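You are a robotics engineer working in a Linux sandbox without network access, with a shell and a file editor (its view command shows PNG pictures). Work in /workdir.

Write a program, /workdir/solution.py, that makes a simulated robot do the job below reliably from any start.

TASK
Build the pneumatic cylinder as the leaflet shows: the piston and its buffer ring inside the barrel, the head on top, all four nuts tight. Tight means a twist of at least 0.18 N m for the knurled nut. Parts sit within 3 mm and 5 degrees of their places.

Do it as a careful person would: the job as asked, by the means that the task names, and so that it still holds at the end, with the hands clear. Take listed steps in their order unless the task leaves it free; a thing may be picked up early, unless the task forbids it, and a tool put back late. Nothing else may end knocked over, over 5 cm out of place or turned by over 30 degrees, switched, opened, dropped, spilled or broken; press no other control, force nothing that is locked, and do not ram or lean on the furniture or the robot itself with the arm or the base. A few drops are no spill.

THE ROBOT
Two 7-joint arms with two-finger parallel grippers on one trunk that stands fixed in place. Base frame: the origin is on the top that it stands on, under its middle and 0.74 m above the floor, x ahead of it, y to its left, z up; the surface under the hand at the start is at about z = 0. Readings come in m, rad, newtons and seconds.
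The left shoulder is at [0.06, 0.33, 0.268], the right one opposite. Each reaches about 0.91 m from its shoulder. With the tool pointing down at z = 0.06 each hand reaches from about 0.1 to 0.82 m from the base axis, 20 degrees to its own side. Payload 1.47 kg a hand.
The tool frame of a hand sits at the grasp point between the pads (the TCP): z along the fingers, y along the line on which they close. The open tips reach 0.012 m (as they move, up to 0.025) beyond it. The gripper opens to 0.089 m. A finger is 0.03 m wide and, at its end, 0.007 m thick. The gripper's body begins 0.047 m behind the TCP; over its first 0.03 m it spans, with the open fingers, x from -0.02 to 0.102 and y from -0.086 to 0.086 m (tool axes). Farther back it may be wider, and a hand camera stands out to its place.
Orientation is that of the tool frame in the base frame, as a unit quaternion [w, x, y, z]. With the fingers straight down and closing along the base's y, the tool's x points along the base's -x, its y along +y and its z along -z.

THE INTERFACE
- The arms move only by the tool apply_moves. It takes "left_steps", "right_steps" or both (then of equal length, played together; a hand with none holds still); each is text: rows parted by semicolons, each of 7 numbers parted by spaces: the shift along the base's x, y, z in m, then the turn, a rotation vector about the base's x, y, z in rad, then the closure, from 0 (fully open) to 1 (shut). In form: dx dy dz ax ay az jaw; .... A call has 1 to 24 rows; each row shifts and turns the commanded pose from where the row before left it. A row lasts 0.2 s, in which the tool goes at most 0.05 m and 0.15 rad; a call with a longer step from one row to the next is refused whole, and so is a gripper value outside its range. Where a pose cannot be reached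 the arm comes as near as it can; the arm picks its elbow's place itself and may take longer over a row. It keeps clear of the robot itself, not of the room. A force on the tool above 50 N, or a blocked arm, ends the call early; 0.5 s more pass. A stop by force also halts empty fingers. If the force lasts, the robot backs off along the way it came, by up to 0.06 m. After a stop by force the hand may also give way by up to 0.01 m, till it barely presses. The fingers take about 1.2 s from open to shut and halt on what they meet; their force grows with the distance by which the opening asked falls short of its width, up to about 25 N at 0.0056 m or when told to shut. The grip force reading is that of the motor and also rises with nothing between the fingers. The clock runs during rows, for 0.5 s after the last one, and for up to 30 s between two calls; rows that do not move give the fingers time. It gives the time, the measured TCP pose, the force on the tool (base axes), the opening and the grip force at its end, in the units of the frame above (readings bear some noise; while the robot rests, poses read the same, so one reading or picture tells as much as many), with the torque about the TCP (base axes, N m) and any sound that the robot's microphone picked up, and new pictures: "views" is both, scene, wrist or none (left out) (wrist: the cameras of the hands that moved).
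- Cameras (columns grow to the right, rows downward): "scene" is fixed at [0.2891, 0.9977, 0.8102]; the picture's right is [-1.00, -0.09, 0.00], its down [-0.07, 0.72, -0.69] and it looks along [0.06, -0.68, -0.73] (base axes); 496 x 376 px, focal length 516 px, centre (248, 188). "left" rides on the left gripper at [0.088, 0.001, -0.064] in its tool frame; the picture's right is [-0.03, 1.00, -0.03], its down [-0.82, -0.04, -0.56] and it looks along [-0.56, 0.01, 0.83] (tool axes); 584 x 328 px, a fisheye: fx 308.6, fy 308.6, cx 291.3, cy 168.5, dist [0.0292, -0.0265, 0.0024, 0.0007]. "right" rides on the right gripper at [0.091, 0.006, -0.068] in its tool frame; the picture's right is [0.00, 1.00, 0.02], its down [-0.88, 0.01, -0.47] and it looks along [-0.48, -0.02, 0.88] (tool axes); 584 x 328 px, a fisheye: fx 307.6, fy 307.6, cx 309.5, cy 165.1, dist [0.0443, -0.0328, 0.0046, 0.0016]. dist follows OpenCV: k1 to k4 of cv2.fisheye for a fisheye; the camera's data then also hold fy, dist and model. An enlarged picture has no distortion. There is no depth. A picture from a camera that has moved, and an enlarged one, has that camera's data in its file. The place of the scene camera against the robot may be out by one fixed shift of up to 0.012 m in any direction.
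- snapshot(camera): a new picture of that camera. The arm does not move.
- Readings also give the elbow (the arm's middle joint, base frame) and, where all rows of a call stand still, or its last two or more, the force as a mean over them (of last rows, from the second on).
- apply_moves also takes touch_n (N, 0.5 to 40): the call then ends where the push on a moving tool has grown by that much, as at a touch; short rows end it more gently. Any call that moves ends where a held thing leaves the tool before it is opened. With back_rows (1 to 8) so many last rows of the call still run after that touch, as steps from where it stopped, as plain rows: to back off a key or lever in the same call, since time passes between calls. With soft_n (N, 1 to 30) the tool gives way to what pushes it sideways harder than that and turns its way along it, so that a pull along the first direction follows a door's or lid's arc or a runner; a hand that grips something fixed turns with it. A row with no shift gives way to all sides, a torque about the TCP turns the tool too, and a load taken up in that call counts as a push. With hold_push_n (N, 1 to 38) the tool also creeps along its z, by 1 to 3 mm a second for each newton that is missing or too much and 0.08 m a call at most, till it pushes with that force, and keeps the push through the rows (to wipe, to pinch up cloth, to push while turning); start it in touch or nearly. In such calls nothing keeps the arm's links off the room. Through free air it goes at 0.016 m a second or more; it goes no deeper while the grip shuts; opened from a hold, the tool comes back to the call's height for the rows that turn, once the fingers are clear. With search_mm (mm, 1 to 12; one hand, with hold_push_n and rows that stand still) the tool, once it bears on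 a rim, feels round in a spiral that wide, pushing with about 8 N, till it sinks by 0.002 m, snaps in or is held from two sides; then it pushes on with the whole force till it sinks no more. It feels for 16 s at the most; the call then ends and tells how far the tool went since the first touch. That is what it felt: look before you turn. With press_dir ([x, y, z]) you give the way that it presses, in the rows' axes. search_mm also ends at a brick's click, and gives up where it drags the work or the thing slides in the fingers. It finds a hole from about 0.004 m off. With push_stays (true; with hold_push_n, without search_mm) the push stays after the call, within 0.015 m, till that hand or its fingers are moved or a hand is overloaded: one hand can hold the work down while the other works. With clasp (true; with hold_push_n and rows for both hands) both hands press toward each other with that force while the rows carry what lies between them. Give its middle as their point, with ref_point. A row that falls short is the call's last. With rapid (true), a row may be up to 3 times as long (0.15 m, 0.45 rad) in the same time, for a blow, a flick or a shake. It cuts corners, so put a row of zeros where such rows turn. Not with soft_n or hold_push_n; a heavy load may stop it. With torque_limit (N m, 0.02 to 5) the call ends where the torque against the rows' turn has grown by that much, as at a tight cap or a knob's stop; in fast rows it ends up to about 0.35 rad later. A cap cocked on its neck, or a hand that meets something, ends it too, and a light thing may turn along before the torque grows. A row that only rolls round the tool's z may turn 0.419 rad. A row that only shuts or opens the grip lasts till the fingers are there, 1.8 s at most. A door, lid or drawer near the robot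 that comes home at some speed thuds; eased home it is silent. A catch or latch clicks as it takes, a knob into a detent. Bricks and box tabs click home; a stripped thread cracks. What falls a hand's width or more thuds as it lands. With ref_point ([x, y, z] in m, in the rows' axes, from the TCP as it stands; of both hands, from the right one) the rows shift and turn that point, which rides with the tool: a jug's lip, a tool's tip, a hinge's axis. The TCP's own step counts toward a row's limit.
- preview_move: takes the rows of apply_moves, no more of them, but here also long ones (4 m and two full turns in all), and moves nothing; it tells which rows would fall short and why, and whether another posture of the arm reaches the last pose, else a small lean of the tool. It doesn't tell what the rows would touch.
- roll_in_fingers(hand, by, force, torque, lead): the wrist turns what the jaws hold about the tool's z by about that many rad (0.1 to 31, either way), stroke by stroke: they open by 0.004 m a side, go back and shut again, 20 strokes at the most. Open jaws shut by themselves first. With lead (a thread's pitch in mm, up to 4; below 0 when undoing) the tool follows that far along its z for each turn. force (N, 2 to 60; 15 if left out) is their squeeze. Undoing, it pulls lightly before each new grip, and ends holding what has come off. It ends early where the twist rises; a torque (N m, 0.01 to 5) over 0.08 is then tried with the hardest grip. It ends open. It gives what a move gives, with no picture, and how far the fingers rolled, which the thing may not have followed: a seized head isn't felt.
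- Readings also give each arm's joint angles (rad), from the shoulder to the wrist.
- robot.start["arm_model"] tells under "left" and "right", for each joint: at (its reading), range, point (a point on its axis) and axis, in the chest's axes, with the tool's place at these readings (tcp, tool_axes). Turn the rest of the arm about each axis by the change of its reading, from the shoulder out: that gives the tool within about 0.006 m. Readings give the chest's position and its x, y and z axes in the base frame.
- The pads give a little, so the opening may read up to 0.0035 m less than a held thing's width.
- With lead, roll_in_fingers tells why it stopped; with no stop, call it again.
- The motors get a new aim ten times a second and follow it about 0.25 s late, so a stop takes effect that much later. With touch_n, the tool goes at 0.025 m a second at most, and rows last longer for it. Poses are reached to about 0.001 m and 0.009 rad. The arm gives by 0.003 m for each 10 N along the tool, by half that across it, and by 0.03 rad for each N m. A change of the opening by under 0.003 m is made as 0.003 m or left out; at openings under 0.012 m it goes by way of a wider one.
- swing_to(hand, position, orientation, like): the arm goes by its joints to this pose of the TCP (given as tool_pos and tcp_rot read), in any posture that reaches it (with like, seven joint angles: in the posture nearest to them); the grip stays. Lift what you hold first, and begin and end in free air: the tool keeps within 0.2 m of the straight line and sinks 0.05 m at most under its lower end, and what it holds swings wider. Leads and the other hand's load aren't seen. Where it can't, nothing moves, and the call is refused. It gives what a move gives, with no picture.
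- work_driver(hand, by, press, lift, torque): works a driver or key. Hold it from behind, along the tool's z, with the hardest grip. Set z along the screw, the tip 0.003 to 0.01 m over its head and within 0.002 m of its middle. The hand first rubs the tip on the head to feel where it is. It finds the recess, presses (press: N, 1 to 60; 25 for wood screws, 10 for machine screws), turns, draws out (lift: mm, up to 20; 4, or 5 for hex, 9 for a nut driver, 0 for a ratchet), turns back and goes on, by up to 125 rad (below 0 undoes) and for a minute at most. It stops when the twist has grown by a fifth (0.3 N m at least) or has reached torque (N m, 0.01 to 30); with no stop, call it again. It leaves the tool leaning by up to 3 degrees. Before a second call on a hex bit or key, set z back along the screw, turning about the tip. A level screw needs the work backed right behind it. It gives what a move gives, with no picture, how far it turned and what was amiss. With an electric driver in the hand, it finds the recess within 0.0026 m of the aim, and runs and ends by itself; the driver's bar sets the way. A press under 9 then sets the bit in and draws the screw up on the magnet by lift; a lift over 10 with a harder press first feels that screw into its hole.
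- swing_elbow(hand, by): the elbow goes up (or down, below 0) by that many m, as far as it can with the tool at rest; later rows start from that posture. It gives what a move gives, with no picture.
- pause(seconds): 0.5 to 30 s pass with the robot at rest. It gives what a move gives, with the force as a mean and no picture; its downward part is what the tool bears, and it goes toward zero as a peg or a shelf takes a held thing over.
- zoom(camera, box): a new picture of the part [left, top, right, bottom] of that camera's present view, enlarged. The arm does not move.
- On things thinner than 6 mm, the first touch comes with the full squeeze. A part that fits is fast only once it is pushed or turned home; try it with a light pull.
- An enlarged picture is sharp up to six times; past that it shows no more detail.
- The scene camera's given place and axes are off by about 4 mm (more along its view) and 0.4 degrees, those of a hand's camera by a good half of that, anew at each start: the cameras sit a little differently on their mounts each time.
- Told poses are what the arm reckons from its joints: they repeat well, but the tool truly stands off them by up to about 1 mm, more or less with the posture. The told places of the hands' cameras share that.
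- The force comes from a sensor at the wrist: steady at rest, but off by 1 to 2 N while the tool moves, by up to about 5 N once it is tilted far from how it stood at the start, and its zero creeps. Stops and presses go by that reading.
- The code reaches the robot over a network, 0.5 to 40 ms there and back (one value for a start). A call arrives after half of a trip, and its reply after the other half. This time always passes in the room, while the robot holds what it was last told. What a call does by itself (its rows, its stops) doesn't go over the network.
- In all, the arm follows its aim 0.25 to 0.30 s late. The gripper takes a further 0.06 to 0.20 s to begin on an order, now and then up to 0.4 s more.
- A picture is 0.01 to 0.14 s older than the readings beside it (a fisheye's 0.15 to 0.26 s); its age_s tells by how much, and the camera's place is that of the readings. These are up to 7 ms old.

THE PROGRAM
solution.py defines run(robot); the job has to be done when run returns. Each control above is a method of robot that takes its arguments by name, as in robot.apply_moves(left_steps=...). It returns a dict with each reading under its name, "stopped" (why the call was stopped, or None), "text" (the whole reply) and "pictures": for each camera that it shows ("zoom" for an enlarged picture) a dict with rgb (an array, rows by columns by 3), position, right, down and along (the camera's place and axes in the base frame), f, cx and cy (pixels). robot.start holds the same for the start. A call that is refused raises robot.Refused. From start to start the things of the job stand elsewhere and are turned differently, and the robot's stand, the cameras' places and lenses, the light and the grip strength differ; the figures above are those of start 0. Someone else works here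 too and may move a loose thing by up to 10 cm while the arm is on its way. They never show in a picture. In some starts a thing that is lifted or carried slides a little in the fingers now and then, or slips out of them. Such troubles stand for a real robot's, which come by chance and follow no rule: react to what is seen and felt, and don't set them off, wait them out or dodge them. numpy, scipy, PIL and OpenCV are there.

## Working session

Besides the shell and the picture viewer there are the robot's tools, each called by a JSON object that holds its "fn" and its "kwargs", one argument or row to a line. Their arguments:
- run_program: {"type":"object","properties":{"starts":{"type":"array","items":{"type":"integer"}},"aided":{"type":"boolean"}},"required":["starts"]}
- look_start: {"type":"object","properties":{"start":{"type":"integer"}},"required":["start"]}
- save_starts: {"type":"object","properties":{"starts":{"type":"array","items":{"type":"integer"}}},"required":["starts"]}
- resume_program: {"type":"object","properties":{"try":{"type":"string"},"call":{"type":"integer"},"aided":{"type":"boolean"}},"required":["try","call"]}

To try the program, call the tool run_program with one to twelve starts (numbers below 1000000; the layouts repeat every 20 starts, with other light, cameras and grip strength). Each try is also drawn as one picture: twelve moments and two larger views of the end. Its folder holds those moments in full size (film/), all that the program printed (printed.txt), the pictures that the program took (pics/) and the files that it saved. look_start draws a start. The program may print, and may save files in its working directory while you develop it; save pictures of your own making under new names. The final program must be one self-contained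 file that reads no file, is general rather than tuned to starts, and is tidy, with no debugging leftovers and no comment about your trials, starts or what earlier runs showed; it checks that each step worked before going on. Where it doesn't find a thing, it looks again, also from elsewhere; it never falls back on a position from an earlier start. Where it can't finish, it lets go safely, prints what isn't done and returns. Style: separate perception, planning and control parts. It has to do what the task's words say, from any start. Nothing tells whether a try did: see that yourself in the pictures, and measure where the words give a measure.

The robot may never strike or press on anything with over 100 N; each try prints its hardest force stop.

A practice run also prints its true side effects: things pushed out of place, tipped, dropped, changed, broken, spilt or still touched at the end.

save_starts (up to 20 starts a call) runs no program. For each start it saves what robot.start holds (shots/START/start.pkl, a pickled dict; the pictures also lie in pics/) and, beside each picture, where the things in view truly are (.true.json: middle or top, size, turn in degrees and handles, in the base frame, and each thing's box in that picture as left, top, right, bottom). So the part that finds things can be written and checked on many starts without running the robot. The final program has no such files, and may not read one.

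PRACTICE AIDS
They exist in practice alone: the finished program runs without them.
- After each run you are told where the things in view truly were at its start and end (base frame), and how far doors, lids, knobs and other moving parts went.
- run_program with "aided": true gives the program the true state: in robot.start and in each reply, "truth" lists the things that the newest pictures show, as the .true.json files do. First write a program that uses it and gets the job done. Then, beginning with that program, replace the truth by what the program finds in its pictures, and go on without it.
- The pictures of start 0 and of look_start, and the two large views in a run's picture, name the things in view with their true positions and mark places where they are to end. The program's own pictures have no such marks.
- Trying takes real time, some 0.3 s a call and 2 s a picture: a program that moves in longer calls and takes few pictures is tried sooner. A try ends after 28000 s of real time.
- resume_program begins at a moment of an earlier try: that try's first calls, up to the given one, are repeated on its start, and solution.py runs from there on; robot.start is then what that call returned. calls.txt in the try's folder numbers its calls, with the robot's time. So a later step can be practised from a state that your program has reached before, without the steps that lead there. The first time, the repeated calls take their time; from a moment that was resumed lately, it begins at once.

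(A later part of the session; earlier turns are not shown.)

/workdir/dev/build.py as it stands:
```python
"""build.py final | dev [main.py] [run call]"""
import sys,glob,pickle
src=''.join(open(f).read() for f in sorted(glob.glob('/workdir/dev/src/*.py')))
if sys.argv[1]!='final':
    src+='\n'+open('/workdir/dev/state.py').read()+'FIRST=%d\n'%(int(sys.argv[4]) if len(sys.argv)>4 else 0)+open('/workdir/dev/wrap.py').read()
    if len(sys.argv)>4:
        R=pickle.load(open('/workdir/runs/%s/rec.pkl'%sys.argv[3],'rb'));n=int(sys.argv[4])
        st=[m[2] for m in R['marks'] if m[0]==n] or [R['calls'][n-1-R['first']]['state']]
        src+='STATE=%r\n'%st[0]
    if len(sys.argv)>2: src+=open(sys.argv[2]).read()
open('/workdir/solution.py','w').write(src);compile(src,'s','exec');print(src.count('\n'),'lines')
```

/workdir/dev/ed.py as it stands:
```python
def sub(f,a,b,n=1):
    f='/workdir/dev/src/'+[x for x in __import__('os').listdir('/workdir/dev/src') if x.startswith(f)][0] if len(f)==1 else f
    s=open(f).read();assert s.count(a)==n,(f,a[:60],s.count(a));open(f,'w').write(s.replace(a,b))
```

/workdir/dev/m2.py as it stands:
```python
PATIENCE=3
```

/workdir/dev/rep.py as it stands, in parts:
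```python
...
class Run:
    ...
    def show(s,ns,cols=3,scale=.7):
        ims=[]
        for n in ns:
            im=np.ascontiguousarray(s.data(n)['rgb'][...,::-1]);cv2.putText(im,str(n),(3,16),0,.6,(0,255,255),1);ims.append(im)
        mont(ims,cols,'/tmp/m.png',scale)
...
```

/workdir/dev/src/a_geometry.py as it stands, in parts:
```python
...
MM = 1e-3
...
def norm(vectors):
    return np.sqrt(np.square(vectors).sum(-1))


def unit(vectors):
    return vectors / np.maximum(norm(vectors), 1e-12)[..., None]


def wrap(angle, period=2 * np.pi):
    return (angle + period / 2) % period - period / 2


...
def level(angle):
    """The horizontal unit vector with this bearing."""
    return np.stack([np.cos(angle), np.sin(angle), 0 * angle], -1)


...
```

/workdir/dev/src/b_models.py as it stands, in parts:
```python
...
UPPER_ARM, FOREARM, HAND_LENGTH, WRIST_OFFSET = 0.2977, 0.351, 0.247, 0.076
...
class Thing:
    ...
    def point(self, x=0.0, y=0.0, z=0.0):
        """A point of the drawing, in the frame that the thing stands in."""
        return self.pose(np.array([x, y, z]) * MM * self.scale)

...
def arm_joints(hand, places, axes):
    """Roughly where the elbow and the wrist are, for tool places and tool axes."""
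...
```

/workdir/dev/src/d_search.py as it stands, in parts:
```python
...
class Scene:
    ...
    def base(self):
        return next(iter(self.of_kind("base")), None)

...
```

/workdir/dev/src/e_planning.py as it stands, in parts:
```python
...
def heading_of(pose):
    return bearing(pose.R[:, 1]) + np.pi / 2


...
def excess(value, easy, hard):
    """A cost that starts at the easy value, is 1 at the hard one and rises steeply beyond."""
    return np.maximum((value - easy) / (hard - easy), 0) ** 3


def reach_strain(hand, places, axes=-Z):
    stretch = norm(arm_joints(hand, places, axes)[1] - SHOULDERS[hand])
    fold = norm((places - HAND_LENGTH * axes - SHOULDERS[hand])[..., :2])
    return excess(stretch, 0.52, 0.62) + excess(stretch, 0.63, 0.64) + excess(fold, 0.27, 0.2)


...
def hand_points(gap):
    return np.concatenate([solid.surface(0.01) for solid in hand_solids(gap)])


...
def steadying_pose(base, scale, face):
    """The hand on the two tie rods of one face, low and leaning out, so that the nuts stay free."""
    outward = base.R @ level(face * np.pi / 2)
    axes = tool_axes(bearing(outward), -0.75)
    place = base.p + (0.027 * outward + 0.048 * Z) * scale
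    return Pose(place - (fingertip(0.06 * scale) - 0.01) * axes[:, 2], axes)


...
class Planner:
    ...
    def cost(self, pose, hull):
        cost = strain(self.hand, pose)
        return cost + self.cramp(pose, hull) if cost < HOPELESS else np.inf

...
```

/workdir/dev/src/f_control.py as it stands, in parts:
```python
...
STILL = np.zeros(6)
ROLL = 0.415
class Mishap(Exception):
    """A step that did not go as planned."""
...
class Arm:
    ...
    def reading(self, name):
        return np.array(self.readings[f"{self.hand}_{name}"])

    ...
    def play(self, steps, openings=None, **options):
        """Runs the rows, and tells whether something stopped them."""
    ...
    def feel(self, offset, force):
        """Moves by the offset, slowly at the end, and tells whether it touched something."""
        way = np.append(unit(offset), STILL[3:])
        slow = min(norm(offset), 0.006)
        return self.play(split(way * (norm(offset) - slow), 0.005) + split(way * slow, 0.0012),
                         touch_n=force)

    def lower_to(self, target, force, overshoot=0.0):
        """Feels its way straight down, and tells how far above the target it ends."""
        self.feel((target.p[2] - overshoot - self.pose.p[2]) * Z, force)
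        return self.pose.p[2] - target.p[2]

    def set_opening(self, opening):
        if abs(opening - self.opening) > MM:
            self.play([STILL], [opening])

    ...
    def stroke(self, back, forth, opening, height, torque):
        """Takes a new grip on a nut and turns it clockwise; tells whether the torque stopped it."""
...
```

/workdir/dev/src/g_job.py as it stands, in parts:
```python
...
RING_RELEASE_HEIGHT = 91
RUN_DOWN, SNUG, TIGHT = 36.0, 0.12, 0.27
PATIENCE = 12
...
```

{"fn": "resume_program", "kwargs": {
  "try": "019_start8",
  "call": 142,
  "aided": true
}}

```text
start 8: the program ran to its end; ended at 218 s after 9 calls; force stops 0; side effects: ac head is still touched; picture: runs/021_start8/film.png
truly, at the start (base frame, m): cylinder base middle [0.163, -0.179, 0.047], turned 38.0 degrees; cylinder barrel middle [0.19, -0.061, 0.027], turned 13.0 degrees; piston middle [0.304, -0.267, 0.043], turned 177.0 degrees; buffer ring middle [0.268, 0.044, 0.0], turned 104.0 degrees; cylinder head middle [0.292, 0.182, 0.008], turned 146.0 degrees; knurled nut middle [0.269, -0.351, 0.005], turned 175.0 degrees; knurled nut middle [0.22, -0.354, 0.005], turned -63.0 degrees; knurled nut middle [0.43, -0.177, 0.005], turned -53.0 degrees; knurled nut middle [0.397, -0.473, 0.005], turned 157.0 degrees; cylinder leaflet middle [0.571, -0.106, 0.119], turned -92.0 degrees
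truly, at the end (base frame, m): cylinder base middle [0.347, -0.069, 0.047], turned 125.0 degrees; cylinder barrel middle [0.34, -0.074, 0.048], turned -27.0 degrees; piston middle [0.34, -0.075, 0.07], turned -163.0 degrees; buffer ring middle [0.34, -0.074, 0.042], turned 63.0 degrees; cylinder head middle [0.34, -0.075, 0.091], turned 125.0 degrees; knurled nut middle [0.269, -0.351, 0.005], turned 175.0 degrees; knurled nut middle [0.22, -0.354, 0.005], turned -63.0 degrees; knurled nut middle [0.43, -0.177, 0.005], turned -53.0 degrees; knurled nut middle [0.397, -0.473, 0.005], turned 157.0 degrees; cylinder leaflet middle [0.571, -0.106, 0.119], turned -92.0 degrees
0.1271 [-0.9, -0.5, 1.9]  []
0.127 [-1.9, -1.5, 4.6]  []
0.1269 [-2.5, -1.4, 8.1]  []
0.1266 [-3.4, -2.7, 10.2]  []
0.1266 [-4.4, -3.0, 13.1]  []
0.1263 [-5.6, -4.2, 16.8]  []
0.118 [-0.6, 0.1, 2.9]  []
0.118 [-1.7, -0.9, 5.3]  []
[('cylinder base', [-0.007, 0.1]), ('cylinder barrel', [0.014, 0.081]), ('piston', [0.02, 0.12]), ('cylinder head', [0.076, 0.106])]
```

```bash
cd /workdir; for s in 018_start0 018_start3 018_start4 018_start5 019_start1 019_start7 019_start10 019_start6; do echo $s; sed -n '/> fit 3/,/> fit 4/p' runs/$s/log.txt | grep -A1 -E "touch_n=7|confirm base" | grep -v "^--" | grep -E "touch|confirm" | cut -c1-150; done; python - <<'E'
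import sys;sys.path.insert(0,'dev')
from rep import *
r=Run('019:8');r.show([137,138,149],3,1)
E
```

```text
018_start0
131 208   confirm base[234.8 -29.3 0.1 y-0.5 t0.0] moved -0.2 -0.4 0.1 score 0.75
133 213    mv l 16 d 0.0 0.0 -59.3 touch_n=7 -> 235.1 -29.7 125.5 h-1.837 p0.000 j7 -0.74 F -0.2 0.5 0.5 T 0.01 g 25.6 STOP stopped in row 16 (left ha
136 215   confirm base[234.6 -29.3 0.2 y-0.5 t0.0] moved -0.2 -0.0 0.1 score 0.89
018_start3
132 208   confirm base[220.7 0.5 -1.8 y-0.2 t0.0] moved -0.2 -0.1 0.1 score 0.75
134 213    mv l 17 d 0.0 0.0 -61.7 touch_n=7 -> 221.4 0.5 130.7 h-1.047 p0.001 j7 0.11 F -0.7 1.8 4.4 T -0.01 g 28.3  
137 216   confirm base[221.0 0.5 -2.2 y-0.1 t0.0] moved 0.3 0.0 -0.3 score 0.89
018_start4
128 201   confirm base[227.0 -17.8 -9.1 y90.8 t0.0] moved 0.2 -0.6 0.4 score 0.76
130 206    mv l 17 d 0.0 0.0 -61.0 touch_n=7 -> 226.0 -17.3 120.3 h-2.342 p-0.007 j7 -1.22 F 0.7 0.1 -2.1 T 0.01 g 26.9 STOP stopped in row 17 (left h
133 208   confirm base[226.8 -17.3 -9.6 y90.7 t0.0] moved -0.2 0.5 -0.5 score 0.90
018_start5
123 203   confirm base[183.8 156.9 -6.9 y40.7 t0.0] moved 0.3 -0.7 -0.1 score 0.72
126 208    mv l 17 d 0.0 0.0 -63.7 touch_n=7 -> 184.2 157.1 131.1 h-1.119 p0.021 j7 -0.01 F 0.6 1.1 3.8 T -0.02 g 28.8  
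129 212   confirm base[183.4 156.8 -7.0 y40.6 t0.0] moved -0.4 -0.0 -0.1 score 0.88
019_start1
109 165   confirm base[192.7 97.4 -0.9 y125.8 t0.0] moved -0.2 0.1 -0.2 score 0.75
111 170    mv l 17 d 0.0 0.0 -62.1 touch_n=7 -> 192.8 97.0 132.4 h-2.259 p-0.002 j7 -1.49 F -0.3 -0.5 -2.0 T 0.0 g 27.6 STOP stopped in row 17 (left h
114 172   confirm base[193.0 97.3 -1.3 y125.7 t0.0] moved 0.3 -0.1 -0.5 score 0.87
019_start7
167 244   confirm base[279.3 87.7 -1.8 y162.6 t0.0] moved -0.4 -2.2 0.2 score 0.72
170 250    mv r 17 d 0.0 0.0 -61.7 touch_n=7 -> 279.8 87.7 131.2 h-0.046 p-0.004 j7 1.40 F 0.7 -2.3 4.0 T 0.01 g 27.5  
173 253   confirm base[280.0 88.0 -1.3 y162.4 t0.0] moved 0.6 0.3 0.5 score 0.89
019_start10
133 194   confirm base[355.5 194.3 -5.4 y-143.7 t0.0] moved -0.1 0.3 0.0 score 0.72
135 199    mv l 17 d 0.0 0.0 -64.5 touch_n=7 -> 355.7 193.8 133.6 h-1.458 p-0.002 j7 -1.06 F 0.4 0.0 -1.7 T 0.0 g 29.9 STOP stopped in row 17 (left ha
138 201   confirm base[355.8 194.0 -5.2 y-143.7 t0.0] moved 0.3 -0.3 0.2 score 0.88
019_start6
132 207   confirm base[264.5 209.8 -5.2 y72.1 t0.0] moved 0.6 -0.0 0.1 score 0.75
134 211    mv l 17 d 0.0 0.0 -64.5 touch_n=7 -> 264.4 209.0 141.1 h-2.138 p0.004 j7 -1.53 F -0.7 0.3 -2.4 T 0.02 g 29.2 STOP stopped in row 13 (left h
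141 214   confirm base[264.6 209.8 -5.0 y71.9 t0.0] moved -0.4 0.0 0.2 score 0.77
145 220    mv l 17 d 0.0 0.0 -64.4 touch_n=7 -> 264.7 209.9 141.4 h-2.147 p0.024 j7 -1.56 F -0.6 0.4 -2.4 T 0.0 g 29.2 STOP stopped in row 13 (left ha
152 224   confirm base[264.4 209.6 -4.9 y71.9 t0.0] moved -0.2 -0.2 0.1 score 0.76
155 230    mv l 17 d 0.0 0.0 -64.6 touch_n=7 -> 264.5 209.8 133.3 h-2.147 p0.022 j7 -1.55 F -0.5 0.2 -2.3 T 0.01 g 29.2 STOP stopped in row 17 (left h
158 232   confirm base[264.3 209.6 -5.2 y72.0 t0.0] moved -0.1 0.1 -0.3 score 0.91
```

View /tmp/m.png

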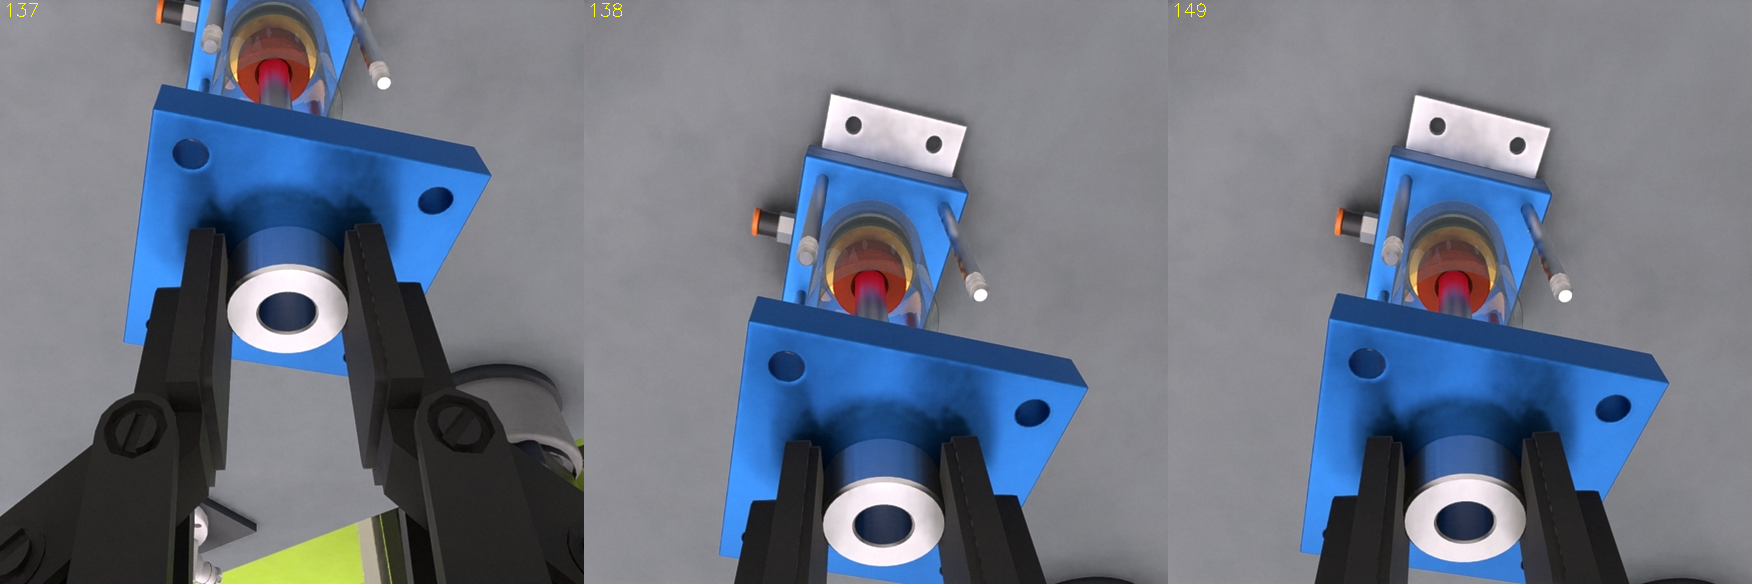

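```bash
cd /workdir/dev; python - <<'E'
from ed import sub
sub('e','''def beyond(face, seats):''','''def steadying_cost(planner, base, scale, face):
    """How awkward it is for one hand to steady a face while the other works on the nuts."""
    pose, other = steadying_pose(base, scale, face), OTHER[planner.hand]
    work = base(-0.027 * level(face * np.pi / 2) + 0.145 * Z)
    chains = [np.concatenate([np.linspace(*arm_joints(hand, place, axis), 6), [place - HAND_LENGTH * axis]])
              for hand, place, axis in ((planner.hand, pose.p, pose.axis), (other, work, -Z))]
    apart = norm((chains[0][:, None] - chains[1])[..., :2]).min()
    return planner.cost(pose, hand_points(0.08)) + reach_strain(other, work) + excess(apart, 0.21, 0.17)


def beyond(face, seats):''')
sub('e','''    hull = hand_points(0.08)
    yaws =''','''    yaws =''')
sub('e','''        holds = [min(5, *(planner.cost(steadying_pose(pose, base.scale, 0), hull)
                          for planner in planners)) for pose in poses]''','''        holds = [min(5, *(steadying_cost(planner, pose, base.scale, 0) for planner in planners))
                 for pose in poses]''')
sub('b','''SHOULDERS =''','''OTHER = {"left": "right", "right": "left"}
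SHOULDERS =''')
sub('g','''                    cost = (planner.cost(pose, hand_points(0.08)) + 2 - len(nuts)
                            + reach_strain(self.other(arm).hand, base.point(z=180)))
''','''                    cost = steadying_cost(planner, base.pose, base.scale, face) + 2 - len(nuts)
''')
sub('f','''    def feel(self, offset, force):
        """Moves by the offset, slowly at the end, and tells whether it touched something."""
        way = np.append(unit(offset), STILL[3:])
        slow = min(norm(offset), 0.006)''','''    def feel(self, offset, force, slow=0.004):
        """Moves by the offset, slowly at the end, and tells whether it touched something."""
        way = np.append(unit(offset), STILL[3:])
        slow = min(norm(offset), slow)''')
sub('f','''self.pose.p[2]) * Z, force)''','''self.pose.p[2]) * Z, force, overshoot + 0.004)''')
sub('f','''    @staticmethod
    def rolls''','''    def wind_up(self, back, forth, opening, torque):
        """Takes a new grip and turns in short steps up to a torque; gives the most that it measured."""
        self.set_opening(opening)
        self.play(self.rolls(back, ROLL) + [STILL] * 3)
        zero, most = self.reading("torque")[2], 0.0
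        self.set_opening(0)
        for step in self.rolls(-forth, 0.2):
            if most < torque:
                self.play([step, STILL])
                most = max(most, self.reading("torque")[2] - zero)
        return most

    @staticmethod
    def rolls''')
sub('g','''        if arm.lower_to(pose, 4 if kind == "nut" else 7, 0 if kind == "ring" else 0.003) > (
                0.0095 if kind == "nut" else 0.0025):
''','''        above = arm.lower_to(pose, 4, 0 if kind == "ring" else 0.003)
        if kind in PUSH_FITS and above < PUSH_FITS[kind] * MM * base.scale:
            above = arm.lower_to(pose, 28, 0.011)
        if above > (0.0095 if kind == "nut" else 0.0025):
''')
sub('g','''RUN_DOWN, SNUG''','''# Parts that take a firm push, and how far above their seats they are guided (mm).
PUSH_FITS = {"piston": 58, "head": 13}
RUN_DOWN, SNUG''')
sub('g','''reached = arm.stroke(back, sweep, opening, pose.p[2], torque)''','''reached = arm.stroke(back, sweep, opening, pose.p[2], SNUG)''')
sub('g','''                raise Mishap("the fingers lost the nut")
''','''                raise Mishap("the fingers lost the nut")
        if reached and torque > SNUG:
            most = 0
            for _ in range(int(np.ceil(4 / sweep))):
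                if most < torque:
                    back = np.pi + wrap(heading_of(pose) - heading_of(arm.pose) - np.pi + 0.5) - 0.5
                    most = max(most, arm.wind_up(back, sweep, opening, torque))
            reached = most > 0.21
''')
E
cd ..; python dev/build.py dev dev/m2.py
```

```text
1831 lines
Traceback (most recent call last):
  File "<stdin>", line 54, in <module>
  File "/workdir/dev/ed.py", line 3, in sub
    s=open(f).read();assert s.count(a)==n,(f,a[:60],s.count(a));open(f,'w').write(s.replace(a,b))
                            ^^^^^^^^^^^^^
AssertionError: ('/workdir/dev/src/g_job.py', 'RUN_DOWN, SNUG', 2)
```

{"fn": "run_program", "kwargs": {
  "starts": [1,2,8,11,12,13,14,15],
  "aided": true
}}

```text
start 1: the program ran to its end; ended at 84 s after 51 calls; force stops 0; side effects: ac barrel is still touched; picture: runs/022_start1/film.png
truly, at the start (base frame, m): cylinder base middle [0.185, 0.092, 0.055], turned -54.0 degrees; cylinder barrel middle [0.478, 0.419, 0.034], turned -155.0 degrees; piston middle [0.265, -0.166, 0.051], turned 65.0 degrees; buffer ring middle [0.545, 0.225, 0.005], turned -96.0 degrees; cylinder head middle [0.361, 0.32, 0.014], turned 161.0 degrees; knurled nut middle [0.332, -0.095, 0.011], turned -128.0 degrees; knurled nut middle [0.287, 0.188, 0.011], turned -39.0 degrees; knurled nut middle [0.422, 0.272, 0.011], turned -21.0 degrees; knurled nut middle [0.305, -0.019, 0.011], turned -163.0 degrees; cylinder leaflet middle [0.569, 0.01, 0.129], turned -139.0 degrees
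truly, at the end (base frame, m): cylinder base middle [0.185, 0.092, 0.055], turned -54.0 degrees; cylinder barrel middle [0.193, 0.097, 0.057], turned -135.0 degrees; piston middle [0.265, -0.166, 0.051], turned 65.0 degrees; buffer ring middle [0.545, 0.225, 0.005], turned -96.0 degrees; cylinder head middle [0.361, 0.32, 0.014], turned 161.0 degrees; knurled nut middle [0.332, -0.095, 0.011], turned -128.0 degrees; knurled nut middle [0.287, 0.188, 0.011], turned -39.0 degrees; knurled nut middle [0.422, 0.272, 0.011], turned -21.0 degrees; knurled nut middle [0.305, -0.019, 0.011], turned -163.0 degrees; cylinder leaflet middle [0.569, 0.01, 0.129], turned -139.0 degrees
Traceback (most recent call last):
  File "solution.py", line 1825, in run
    try: main(rec)
         ~~~~^^^^^
  File "solution.py", line 1830, in main
    def main(rec): _run(rec)
                   ~~~~^^^^^
  File "solution.py", line 1746, in run
    job.build()
    ~~~~~~~~~^^
  File "solution.py", line 1734, in build
    self.persist(self.fit, seat)
    ~~~~~~~~~~~~^^^^^^^^^^^^^^^^
  File "solution.py", line 1723, in persist
    if step(*arguments):
       ~~~~^^^^^^^^^^^^
  File "solution.py", line 1811, in g
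    try: return f(self,*a,**k)
                ~^^^^^^^^^^^^^
  File "solution.py", line 1623, in fit
    if kind in PUSH_FITS and above < PUSH_FITS[kind] * MM * base.scale:
               ^^^^^^^^^
NameError: name 'PUSH_FITS' is not defined

start 2: the program ran to its end; ended at 117 s after 70 calls; force stops 0; side effects: ac barrel is still touched; picture: runs/022_start2/film.png
truly, at the start (base frame, m): cylinder base middle [0.227, 0.292, 0.048], turned 145.0 degrees; cylinder barrel middle [0.417, 0.339, 0.027], turned 25.0 degrees; piston middle [0.226, -0.089, 0.044], turned 52.0 degrees; buffer ring middle [0.5, 0.342, -0.001], turned -134.0 degrees; cylinder head middle [0.564, 0.294, 0.008], turned 70.0 degrees; knurled nut middle [0.205, 0.05, 0.005], turned 157.0 degrees; knurled nut middle [0.307, 0.191, 0.005], turned -154.0 degrees; knurled nut middle [0.145, 0.176, 0.005], turned 149.0 degrees; knurled nut middle [0.298, 0.009, 0.005], turned -99.0 degrees; cylinder leaflet middle [0.613, 0.014, 0.13], turned -140.0 degrees
truly, at the end (base frame, m): cylinder base middle [0.423, 0.154, 0.048], turned -108.0 degrees; cylinder barrel middle [0.432, 0.15, 0.049], turned 6.0 degrees; piston middle [0.226, -0.089, 0.044], turned 52.0 degrees; buffer ring middle [0.5, 0.342, -0.001], turned -134.0 degrees; cylinder head middle [0.564, 0.294, 0.008], turned 70.0 degrees; knurled nut middle [0.205, 0.05, 0.005], turned 157.0 degrees; knurled nut middle [0.307, 0.191, 0.005], turned -154.0 degrees; knurled nut middle [0.145, 0.176, 0.005], turned 149.0 degrees; knurled nut middle [0.298, 0.009, 0.005], turned -99.0 degrees; cylinder leaflet middle [0.613, 0.014, 0.13], turned -140.0 degrees
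Traceback (most recent call last):
  File "solution.py", line 1825, in run
    try: main(rec)
         ~~~~^^^^^
  File "solution.py", line 1830, in main
    def main(rec): _run(rec)
                   ~~~~^^^^^
  File "solution.py", line 1746, in run
    job.build()
    ~~~~~~~~~^^
  File "solution.py", line 1734, in build
    self.persist(self.fit, seat)
    ~~~~~~~~~~~~^^^^^^^^^^^^^^^^
  File "solution.py", line 1723, in persist
    if step(*arguments):
       ~~~~^^^^^^^^^^^^
  File "solution.py", line 1811, in g
    try: return f(self,*a,**k)
                ~^^^^^^^^^^^^^
  File "solution.py", line 1623, in fit
    if kind in PUSH_FITS and above < PUSH_FITS[kind] * MM * base.scale:
               ^^^^^^^^^
NameError: name 'PUSH_FITS' is not defined

start 8: the program ran to its end; ended at 131 s after 73 calls; force stops 0; side effects: ac barrel is still touched; picture: runs/022_start8/film.png
truly, at the start (base frame, m): cylinder base middle [0.163, -0.179, 0.047], turned 38.0 degrees; cylinder barrel middle [0.19, -0.061, 0.027], turned 13.0 degrees; piston middle [0.304, -0.267, 0.043], turned 177.0 degrees; buffer ring middle [0.268, 0.044, 0.0], turned 104.0 degrees; cylinder head middle [0.292, 0.182, 0.008], turned 146.0 degrees; knurled nut middle [0.269, -0.351, 0.005], turned 175.0 degrees; knurled nut middle [0.22, -0.354, 0.005], turned -63.0 degrees; knurled nut middle [0.43, -0.177, 0.005], turned -53.0 degrees; knurled nut middle [0.397, -0.473, 0.005], turned 157.0 degrees; cylinder leaflet middle [0.571, -0.106, 0.119], turned -92.0 degrees
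truly, at the end (base frame, m): cylinder base middle [0.349, -0.075, 0.047], turned 90.0 degrees; cylinder barrel middle [0.34, -0.075, 0.048], turned 42.0 degrees; piston middle [0.304, -0.267, 0.043], turned 177.0 degrees; buffer ring middle [0.268, 0.044, 0.0], turned 104.0 degrees; cylinder head middle [0.292, 0.182, 0.008], turned 146.0 degrees; knurled nut middle [0.269, -0.351, 0.005], turned 175.0 degrees; knurled nut middle [0.22, -0.354, 0.005], turned -63.0 degrees; knurled nut middle [0.43, -0.177, 0.005], turned -53.0 degrees; knurled nut middle [0.397, -0.473, 0.005], turned 157.0 degrees; cylinder leaflet middle [0.571, -0.106, 0.119], turned -92.0 degrees
Traceback (most recent call last):
  File "solution.py", line 1825, in run
    try: main(rec)
         ~~~~^^^^^
  File "solution.py", line 1830, in main
    def main(rec): _run(rec)
                   ~~~~^^^^^
  File "solution.py", line 1746, in run
    job.build()
    ~~~~~~~~~^^
  File "solution.py", line 1734, in build
    self.persist(self.fit, seat)
    ~~~~~~~~~~~~^^^^^^^^^^^^^^^^
  File "solution.py", line 1723, in persist
    if step(*arguments):
       ~~~~^^^^^^^^^^^^
  File "solution.py", line 1811, in g
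    try: return f(self,*a,**k)
                ~^^^^^^^^^^^^^
  File "solution.py", line 1623, in fit
    if kind in PUSH_FITS and above < PUSH_FITS[kind] * MM * base.scale:
               ^^^^^^^^^
NameError: name 'PUSH_FITS' is not defined

start 11: the program ran to its end; ended at 124 s after 70 calls; force stops 0; side effects: ac barrel is still touched; picture: runs/022_start11/film.png
truly, at the start (base frame, m): cylinder base middle [0.343, 0.133, 0.055], turned -140.0 degrees; cylinder barrel middle [0.404, 0.606, 0.034], turned -165.0 degrees; piston middle [0.057, 0.138, 0.052], turned -36.0 degrees; buffer ring middle [0.504, 0.299, 0.006], turned -139.0 degrees; cylinder head middle [0.252, 0.401, 0.014], turned -170.0 degrees; knurled nut middle [0.195, 0.277, 0.011], turned -145.0 degrees; knurled nut middle [0.273, 0.158, 0.011], turned 66.0 degrees; knurled nut middle [0.174, 0.016, 0.011], turned -164.0 degrees; knurled nut middle [0.261, 0.238, 0.011], turned 34.0 degrees; cylinder leaflet middle [0.623, 0.105, 0.124], turned -127.0 degrees
truly, at the end (base frame, m): cylinder base middle [0.295, 0.04, 0.055], turned 180.0 degrees; cylinder barrel middle [0.295, 0.03, 0.057], turned 150.0 degrees; piston middle [0.057, 0.138, 0.052], turned -36.0 degrees; buffer ring middle [0.504, 0.299, 0.006], turned -139.0 degrees; cylinder head middle [0.252, 0.401, 0.014], turned -170.0 degrees; knurled nut middle [0.195, 0.277, 0.011], turned -145.0 degrees; knurled nut middle [0.273, 0.158, 0.011], turned 66.0 degrees; knurled nut middle [0.174, 0.016, 0.011], turned -164.0 degrees; knurled nut middle [0.261, 0.238, 0.011], turned 34.0 degrees; cylinder leaflet middle [0.623, 0.105, 0.124], turned -127.0 degrees
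Traceback (most recent call last):
  File "solution.py", line 1825, in run
    try: main(rec)
         ~~~~^^^^^
  File "solution.py", line 1830, in main
    def main(rec): _run(rec)
                   ~~~~^^^^^
  File "solution.py", line 1746, in run
    job.build()
    ~~~~~~~~~^^
  File "solution.py", line 1734, in build
    self.persist(self.fit, seat)
    ~~~~~~~~~~~~^^^^^^^^^^^^^^^^
  File "solution.py", line 1723, in persist
    if step(*arguments):
       ~~~~^^^^^^^^^^^^
  File "solution.py", line 1811, in g
    try: return f(self,*a,**k)
                ~^^^^^^^^^^^^^
  File "solution.py", line 1623, in fit
    if kind in PUSH_FITS and above < PUSH_FITS[kind] * MM * base.scale:
               ^^^^^^^^^
NameError: name 'PUSH_FITS' is not defined

start 12: the program ran to its end; ended at 86 s after 52 calls; force stops 0; side effects: ac barrel is still touched; picture: runs/022_start12/film.png
truly, at the start (base frame, m): cylinder base middle [0.363, 0.22, 0.054], turned -66.0 degrees; cylinder barrel middle [0.475, 0.385, 0.033], turned 67.0 degrees; piston middle [0.207, 0.129, 0.05], turned -48.0 degrees; buffer ring middle [0.338, 0.082, 0.004], turned -44.0 degrees; cylinder head middle [0.578, 0.353, 0.013], turned -124.0 degrees; knurled nut middle [0.322, 0.329, 0.01], turned -138.0 degrees; knurled nut middle [0.237, 0.261, 0.01], turned -168.0 degrees; knurled nut middle [0.232, -0.216, 0.01], turned -105.0 degrees; knurled nut middle [0.256, -0.001, 0.01], turned 108.0 degrees; cylinder leaflet middle [0.469, -0.016, 0.125], turned -135.0 degrees
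truly, at the end (base frame, m): cylinder base middle [0.363, 0.22, 0.054], turned -65.0 degrees; cylinder barrel middle [0.371, 0.224, 0.055], turned 91.0 degrees; piston middle [0.207, 0.129, 0.05], turned -48.0 degrees; buffer ring middle [0.338, 0.082, 0.004], turned -44.0 degrees; cylinder head middle [0.578, 0.353, 0.013], turned -124.0 degrees; knurled nut middle [0.322, 0.329, 0.01], turned -138.0 degrees; knurled nut middle [0.237, 0.261, 0.01], turned -168.0 degrees; knurled nut middle [0.232, -0.216, 0.01], turned -105.0 degrees; knurled nut middle [0.256, -0.001, 0.01], turned 108.0 degrees; cylinder leaflet middle [0.469, -0.016, 0.125], turned -135.0 degrees
Traceback (most recent call last):
  File "solution.py", line 1825, in run
    try: main(rec)
         ~~~~^^^^^
  File "solution.py", line 1830, in main
    def main(rec): _run(rec)
                   ~~~~^^^^^
  File "solution.py", line 1746, in run
    job.build()
    ~~~~~~~~~^^
  File "solution.py", line 1734, in build
    self.persist(self.fit, seat)
    ~~~~~~~~~~~~^^^^^^^^^^^^^^^^
  File "solution.py", line 1723, in persist
    if step(*arguments):
       ~~~~^^^^^^^^^^^^
  File "solution.py", line 1811, in g
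    try: return f(self,*a,**k)
                ~^^^^^^^^^^^^^
  File "solution.py", line 1623, in fit
    if kind in PUSH_FITS and above < PUSH_FITS[kind] * MM * base.scale:
               ^^^^^^^^^
NameError: name 'PUSH_FITS' is not defined

start 13: the program ran to its end; ended at 119 s after 73 calls; force stops 0; side effects: ac barrel is still touched; picture: runs/022_start13/film.png
truly, at the start (base frame, m): cylinder base middle [0.357, -0.109, 0.055], turned 114.0 degrees; cylinder barrel middle [0.136, 0.117, 0.033], turned 56.0 degrees; piston middle [0.482, -0.274, 0.052], turned -145.0 degrees; buffer ring middle [0.368, -0.004, 0.004], turned 134.0 degrees; cylinder head middle [0.187, 0.004, 0.013], turned 70.0 degrees; knurled nut middle [0.291, -0.317, 0.01], turned 130.0 degrees; knurled nut middle [0.39, -0.197, 0.01], turned 129.0 degrees; knurled nut middle [0.57, -0.306, 0.01], turned -23.0 degrees; knurled nut middle [0.367, -0.328, 0.01], turned -175.0 degrees; cylinder leaflet middle [0.58, 0.004, 0.12], turned -47.0 degrees
truly, at the end (base frame, m): cylinder base middle [0.272, -0.154, 0.055], turned 54.0 degrees; cylinder barrel middle [0.264, -0.148, 0.057], turned 35.0 degrees; piston middle [0.482, -0.274, 0.052], turned -145.0 degrees; buffer ring middle [0.368, -0.004, 0.004], turned 134.0 degrees; cylinder head middle [0.187, 0.004, 0.013], turned 70.0 degrees; knurled nut middle [0.291, -0.317, 0.01], turned 130.0 degrees; knurled nut middle [0.39, -0.197, 0.01], turned 129.0 degrees; knurled nut middle [0.57, -0.306, 0.01], turned -23.0 degrees; knurled nut middle [0.367, -0.328, 0.01], turned -175.0 degrees; cylinder leaflet middle [0.58, 0.004, 0.12], turned -47.0 degrees
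Traceback (most recent call last):
  File "solution.py", line 1825, in run
    try: main(rec)
         ~~~~^^^^^
  File "solution.py", line 1830, in main
    def main(rec): _run(rec)
                   ~~~~^^^^^
  File "solution.py", line 1746, in run
    job.build()
    ~~~~~~~~~^^
  File "solution.py", line 1734, in build
    self.persist(self.fit, seat)
    ~~~~~~~~~~~~^^^^^^^^^^^^^^^^
  File "solution.py", line 1723, in persist
    if step(*arguments):
       ~~~~^^^^^^^^^^^^
  File "solution.py", line 1811, in g
    try: return f(self,*a,**k)
                ~^^^^^^^^^^^^^
  File "solution.py", line 1623, in fit
    if kind in PUSH_FITS and above < PUSH_FITS[kind] * MM * base.scale:
               ^^^^^^^^^
NameError: name 'PUSH_FITS' is not defined

start 14: the program ran to its end; ended at 116 s after 72 calls; force stops 0; side effects: ac barrel is still touched; picture: runs/022_start14/film.png
truly, at the start (base frame, m): cylinder base middle [0.369, 0.172, 0.057], turned 151.0 degrees; cylinder barrel middle [0.106, 0.032, 0.035], turned 67.0 degrees; piston middle [0.264, 0.253, 0.053], turned 167.0 degrees; buffer ring middle [0.369, 0.332, 0.007], turned -59.0 degrees; cylinder head middle [0.55, 0.176, 0.016], turned -19.0 degrees; knurled nut middle [0.337, 0.25, 0.012], turned 39.0 degrees; knurled nut middle [0.175, 0.063, 0.012], turned 168.0 degrees; knurled nut middle [0.208, -0.066, 0.012], turned -56.0 degrees; knurled nut middle [0.443, 0.037, 0.012], turned -95.0 degrees; cylinder leaflet middle [0.535, -0.047, 0.127], turned -143.0 degrees
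truly, at the end (base frame, m): cylinder base middle [0.321, 0.105, 0.057], turned 90.0 degrees; cylinder barrel middle [0.311, 0.105, 0.058], turned 112.0 degrees; piston middle [0.264, 0.253, 0.053], turned 167.0 degrees; buffer ring middle [0.369, 0.332, 0.007], turned -59.0 degrees; cylinder head middle [0.55, 0.176, 0.016], turned -19.0 degrees; knurled nut middle [0.337, 0.25, 0.012], turned 39.0 degrees; knurled nut middle [0.175, 0.063, 0.012], turned 168.0 degrees; knurled nut middle [0.208, -0.066, 0.012], turned -56.0 degrees; knurled nut middle [0.443, 0.037, 0.012], turned -95.0 degrees; cylinder leaflet middle [0.535, -0.047, 0.127], turned -143.0 degrees
Traceback (most recent call last):
  File "solution.py", line 1825, in run
    try: main(rec)
         ~~~~^^^^^
  File "solution.py", line 1830, in main
    def main(rec): _run(rec)
                   ~~~~^^^^^
  File "solution.py", line 1746, in run
    job.build()
    ~~~~~~~~~^^
  File "solution.py", line 1734, in build
    self.persist(self.fit, seat)
    ~~~~~~~~~~~~^^^^^^^^^^^^^^^^
  File "solution.py", line 1723, in persist
    if step(*arguments):
       ~~~~^^^^^^^^^^^^
  File "solution.py", line 1811, in g
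    try: return f(self,*a,**k)
                ~^^^^^^^^^^^^^
  File "solution.py", line 1623, in fit
    if kind in PUSH_FITS and above < PUSH_FITS[kind] * MM * base.scale:
               ^^^^^^^^^
NameError: name 'PUSH_FITS' is not defined

start 15: the program ran to its end; ended at 126 s after 77 calls; force stops 0; side effects: ac barrel is still touched; picture: runs/022_start15/film.png
truly, at the start (base frame, m): cylinder base middle [0.371, 0.474, 0.052], turned 22.0 degrees; cylinder barrel middle [0.318, 0.091, 0.03], turned 158.0 degrees; piston middle [0.12, -0.136, 0.048], turned -21.0 degrees; buffer ring middle [0.493, 0.322, -0.001], turned 125.0 degrees; cylinder head middle [0.393, 0.26, 0.009], turned -121.0 degrees; knurled nut middle [0.195, 0.07, 0.005], turned -142.0 degrees; knurled nut middle [0.381, 0.117, 0.005], turned -66.0 degrees; knurled nut middle [0.308, 0.232, 0.005], turned 132.0 degrees; knurled nut middle [0.206, 0.145, 0.005], turned 163.0 degrees; cylinder leaflet middle [0.529, -0.038, 0.134], turned -136.0 degrees
truly, at the end (base frame, m): cylinder base middle [0.211, -0.048, 0.052], turned -72.0 degrees; cylinder barrel middle [0.22, -0.046, 0.053], turned -170.0 degrees; piston middle [0.12, -0.136, 0.048], turned -21.0 degrees; buffer ring middle [0.493, 0.322, -0.001], turned 125.0 degrees; cylinder head middle [0.393, 0.26, 0.009], turned -121.0 degrees; knurled nut middle [0.195, 0.07, 0.005], turned -142.0 degrees; knurled nut middle [0.381, 0.117, 0.005], turned -66.0 degrees; knurled nut middle [0.308, 0.232, 0.005], turned 132.0 degrees; knurled nut middle [0.206, 0.145, 0.005], turned 163.0 degrees; cylinder leaflet middle [0.529, -0.038, 0.134], turned -136.0 degrees
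Trying again: the barrel is not where it was.
Traceback (most recent call last):
  File "solution.py", line 1825, in run
    try: main(rec)
         ~~~~^^^^^
  File "solution.py", line 1830, in main
    def main(rec): _run(rec)
                   ~~~~^^^^^
  File "solution.py", line 1746, in run
    job.build()
    ~~~~~~~~~^^
  File "solution.py", line 1734, in build
    self.persist(self.fit, seat)
    ~~~~~~~~~~~~^^^^^^^^^^^^^^^^
  File "solution.py", line 1723, in persist
    if step(*arguments):
       ~~~~^^^^^^^^^^^^
  File "solution.py", line 1811, in g
    try: return f(self,*a,**k)
                ~^^^^^^^^^^^^^
  File "solution.py", line 1623, in fit
    if kind in PUSH_FITS and above < PUSH_FITS[kind] * MM * base.scale:
               ^^^^^^^^^
NameError: name 'PUSH_FITS' is not defined
```

```bash
cd /workdir/dev; python - <<'E'
from ed import sub
sub('g','''RUN_DOWN, SNUG, TIGHT''','''# Parts that take a firm push, and how far above their seats they are guided (mm).
PUSH_FITS = {"piston": 58, "head": 13}
RUN_DOWN, SNUG, TIGHT''')
sub('g','''reached = arm.stroke(back, sweep, opening, pose.p[2], torque)''','''reached = arm.stroke(back, sweep, opening, pose.p[2], SNUG)''')
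sub('g','''                raise Mishap("the fingers lost the nut")
''','''                raise Mishap("the fingers lost the nut")
        if reached and torque > SNUG:
            most = 0
            for _ in range(int(np.ceil(4 / sweep))):
                if most < torque:
                    back = np.pi + wrap(heading_of(pose) - heading_of(arm.pose) - np.pi + 0.5) - 0.5
                    most = max(most, arm.wind_up(back, sweep, opening, torque))
            reached = most > 0.21
''')
sub('/workdir/dev/wrap.py','[-900:]','[-420:]')
E
cat >> build.py <<'E'
import symtable,builtins
top=symtable.symtable(src,'s','exec');known={s.get_name() for s in top.get_symbols() if s.is_assigned() or s.is_imported() or s.is_namespace()}|set(dir(builtins))
used=set()
def walk(t):
    for s in t.get_symbols():
        if s.is_referenced() and (s.is_global() or t is top):
            used.add(s.get_name())
            if s.get_name() not in known: print('UNDEFINED',s.get_name(),'in',t.get_name())
    for c in t.get_children(): walk(c)
walk(top)
if sys.argv[1]=='final': print('unused:',known-used-set(dir(builtins)))
E
cd ..; python dev/build.py dev dev/m2.py
```

```text
1840 lines
```

{"fn": "run_program", "kwargs": {
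  "starts": [1,2,8,11,12,13],
  "aided": true
}}

```text
start 1: the program ran to its end; ended at 865 s after 445 calls; force stops 0; side effects: none; picture: runs/023_start1/film.png
truly, at the start (base frame, m): cylinder base middle [0.185, 0.092, 0.055], turned -54.0 degrees; cylinder barrel middle [0.478, 0.419, 0.034], turned -155.0 degrees; piston middle [0.265, -0.166, 0.051], turned 65.0 degrees; buffer ring middle [0.545, 0.225, 0.005], turned -96.0 degrees; cylinder head middle [0.361, 0.32, 0.014], turned 161.0 degrees; knurled nut middle [0.332, -0.095, 0.011], turned -128.0 degrees; knurled nut middle [0.287, 0.188, 0.011], turned -39.0 degrees; knurled nut middle [0.422, 0.272, 0.011], turned -21.0 degrees; knurled nut middle [0.305, -0.019, 0.011], turned -163.0 degrees; cylinder leaflet middle [0.569, 0.01, 0.129], turned -139.0 degrees
truly, at the end (base frame, m): cylinder base middle [0.243, 0.049, 0.055], turned -108.0 degrees; cylinder barrel middle [0.252, 0.045, 0.056], turned 171.0 degrees; piston middle [0.252, 0.045, 0.08], turned 15.0 degrees; buffer ring middle [0.252, 0.045, 0.05], turned 175.0 degrees; cylinder head middle [0.252, 0.045, 0.103], turned 72.0 degrees; knurled nut middle [0.286, 0.063, 0.117], turned 161.0 degrees; knurled nut middle [0.234, 0.08, 0.117], turned -172.0 degrees; knurled nut middle [0.269, 0.011, 0.117], turned -146.0 degrees; knurled nut middle [0.217, 0.028, 0.117], turned 64.0 degrees
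Trying again: the fingers missed the nut.

start 2: the program ran to its end; ended at 1026 s after 568 calls; force stops 0; side effects: none; picture: runs/023_start2/film.png
truly, at the start (base frame, m): cylinder base middle [0.227, 0.292, 0.048], turned 145.0 degrees; cylinder barrel middle [0.417, 0.339, 0.027], turned 25.0 degrees; piston middle [0.226, -0.089, 0.044], turned 52.0 degrees; buffer ring middle [0.5, 0.342, -0.001], turned -134.0 degrees; cylinder head middle [0.564, 0.294, 0.008], turned 70.0 degrees; knurled nut middle [0.205, 0.05, 0.005], turned 157.0 degrees; knurled nut middle [0.307, 0.191, 0.005], turned -154.0 degrees; knurled nut middle [0.145, 0.176, 0.005], turned 149.0 degrees; knurled nut middle [0.298, 0.009, 0.005], turned -99.0 degrees; cylinder leaflet middle [0.613, 0.014, 0.13], turned -140.0 degrees
truly, at the end (base frame, m): cylinder base middle [0.423, 0.156, 0.048], turned -117.0 degrees; cylinder barrel middle [0.431, 0.152, 0.049], turned -18.0 degrees; piston middle [0.431, 0.152, 0.072], turned 99.0 degrees; buffer ring middle [0.431, 0.152, 0.043], turned -125.0 degrees; cylinder head middle [0.431, 0.152, 0.094], turned 63.0 degrees; knurled nut middle [0.419, 0.188, 0.108], turned -94.0 degrees; knurled nut middle [0.443, 0.116, 0.108], turned -139.0 degrees; knurled nut middle [0.395, 0.14, 0.108], turned -102.0 degrees; knurled nut middle [0.467, 0.164, 0.108], turned 19.0 degrees
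Trying again: the barrel is not where it was.
Trying again: the ring did not go down onto its seat.
Trying again: a nut does not come tight.

start 8: the program ran to its end; ended at 908 s after 501 calls; force stops 0; side effects: none; picture: runs/023_start8/film.png
truly, at the start (base frame, m): cylinder base middle [0.163, -0.179, 0.047], turned 38.0 degrees; cylinder barrel middle [0.19, -0.061, 0.027], turned 13.0 degrees; piston middle [0.304, -0.267, 0.043], turned 177.0 degrees; buffer ring middle [0.268, 0.044, 0.0], turned 104.0 degrees; cylinder head middle [0.292, 0.182, 0.008], turned 146.0 degrees; knurled nut middle [0.269, -0.351, 0.005], turned 175.0 degrees; knurled nut middle [0.22, -0.354, 0.005], turned -63.0 degrees; knurled nut middle [0.43, -0.177, 0.005], turned -53.0 degrees; knurled nut middle [0.397, -0.473, 0.005], turned 157.0 degrees; cylinder leaflet middle [0.571, -0.106, 0.119], turned -92.0 degrees
truly, at the end (base frame, m): cylinder base middle [0.347, -0.072, 0.047], turned 85.0 degrees; cylinder barrel middle [0.338, -0.071, 0.048], turned 38.0 degrees; piston middle [0.338, -0.071, 0.07], turned -112.0 degrees; buffer ring middle [0.338, -0.07, 0.042], turned 114.0 degrees; cylinder head middle [0.338, -0.071, 0.091], turned 176.0 degrees; knurled nut middle [0.362, -0.099, 0.105], turned -22.0 degrees; knurled nut middle [0.366, -0.047, 0.105], turned 177.0 degrees; knurled nut middle [0.31, -0.094, 0.105], turned 177.0 degrees; knurled nut middle [0.315, -0.043, 0.105], turned 138.0 degrees
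Trying again: the piston did not go down onto its seat.

start 11: the program ran to its end; ended at 411 s after 251 calls; force stops 0; side effects: none; picture: runs/023_start11/film.png
truly, at the start (base frame, m): cylinder base middle [0.343, 0.133, 0.055], turned -140.0 degrees; cylinder barrel middle [0.404, 0.606, 0.034], turned -165.0 degrees; piston middle [0.057, 0.138, 0.052], turned -36.0 degrees; buffer ring middle [0.504, 0.299, 0.006], turned -139.0 degrees; cylinder head middle [0.252, 0.401, 0.014], turned -170.0 degrees; knurled nut middle [0.195, 0.277, 0.011], turned -145.0 degrees; knurled nut middle [0.273, 0.158, 0.011], turned 66.0 degrees; knurled nut middle [0.174, 0.016, 0.011], turned -164.0 degrees; knurled nut middle [0.261, 0.238, 0.011], turned 34.0 degrees; cylinder leaflet middle [0.623, 0.105, 0.124], turned -127.0 degrees
truly, at the end (base frame, m): 
Trying again: the head did not go down onto its seat.
Trying again: the head did not go down onto its seat.
Trying again: the nut slipped out of the fingers.
Trying again: the nut slipped out of the fingers.
Not finished: it failed too often.

start 12: the program ran to its end; ended at 518 s after 380 calls; force stops 0; side effects: none; picture: runs/023_start12/film.png
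truly, at the start (base frame, m): cylinder base middle [0.363, 0.22, 0.054], turned -66.0 degrees; cylinder barrel middle [0.475, 0.385, 0.033], turned 67.0 degrees; piston middle [0.207, 0.129, 0.05], turned -48.0 degrees; buffer ring middle [0.338, 0.082, 0.004], turned -44.0 degrees; cylinder head middle [0.578, 0.353, 0.013], turned -124.0 degrees; knurled nut middle [0.322, 0.329, 0.01], turned -138.0 degrees; knurled nut middle [0.237, 0.261, 0.01], turned -168.0 degrees; knurled nut middle [0.232, -0.216, 0.01], turned -105.0 degrees; knurled nut middle [0.256, -0.001, 0.01], turned 108.0 degrees; cylinder leaflet middle [0.469, -0.016, 0.125], turned -135.0 degrees
truly, at the end (base frame, m): cylinder base middle [0.309, 0.219, 0.054], turned 161.0 degrees; cylinder barrel middle [0.306, 0.21, 0.055], turned -42.0 degrees; piston middle [0.307, 0.21, 0.079], turned -97.0 degrees; buffer ring middle [0.307, 0.21, 0.049], turned -134.0 degrees; cylinder head middle [0.307, 0.211, 0.102], turned 71.0 degrees; knurled nut middle [0.289, 0.245, 0.117], turned 36.0 degrees; knurled nut middle [0.219, 0.046, 0.01], turned -14.0 degrees; knurled nut middle [0.271, 0.193, 0.118], turned -84.0 degrees; knurled nut middle [0.341, 0.228, 0.115], turned 121.0 degrees; cylinder leaflet middle [0.486, -0.034, 0.125], turned -137.0 degrees
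Trying again: the base is not where it was.
Trying again: the left arm finds no way back.
Trying again: the left arm finds no way back.
Not finished: it failed too often.

start 13: the program ran to its end; ended at 830 s after 470 calls; force stops 0; side effects: none; picture: runs/023_start13/film.png
truly, at the start (base frame, m): cylinder base middle [0.357, -0.109, 0.055], turned 114.0 degrees; cylinder barrel middle [0.136, 0.117, 0.033], turned 56.0 degrees; piston middle [0.482, -0.274, 0.052], turned -145.0 degrees; buffer ring middle [0.368, -0.004, 0.004], turned 134.0 degrees; cylinder head middle [0.187, 0.004, 0.013], turned 70.0 degrees; knurled nut middle [0.291, -0.317, 0.01], turned 130.0 degrees; knurled nut middle [0.39, -0.197, 0.01], turned 129.0 degrees; knurled nut middle [0.57, -0.306, 0.01], turned -23.0 degrees; knurled nut middle [0.367, -0.328, 0.01], turned -175.0 degrees; cylinder leaflet middle [0.58, 0.004, 0.12], turned -47.0 degrees
truly, at the end (base frame, m): cylinder base middle [0.257, -0.152, 0.055], turned 32.0 degrees; cylinder barrel middle [0.252, -0.143, 0.057], turned 12.0 degrees; piston middle [0.251, -0.143, 0.081], turned -131.0 degrees; buffer ring middle [0.252, -0.143, 0.05], turned 90.0 degrees; cylinder head middle [0.252, -0.143, 0.105], turned 32.0 degrees; knurled nut middle [0.291, -0.153, 0.12], turned 20.0 degrees; knurled nut middle [0.261, -0.104, 0.12], turned 175.0 degrees; knurled nut middle [0.242, -0.183, 0.121], turned 11.0 degrees; knurled nut middle [0.212, -0.135, 0.121], turned -92.0 degrees; cylinder leaflet middle [0.58, 0.004, 0.12], turned -47.0 degrees
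Trying again: the ring did not go down onto its seat.
Trying again: the base is not where it was.
Trying again: a nut does not come tight.
Trying again: a nut does not come tight.
Trying again: a nut does not come tight.
Not finished: it failed too often.
```

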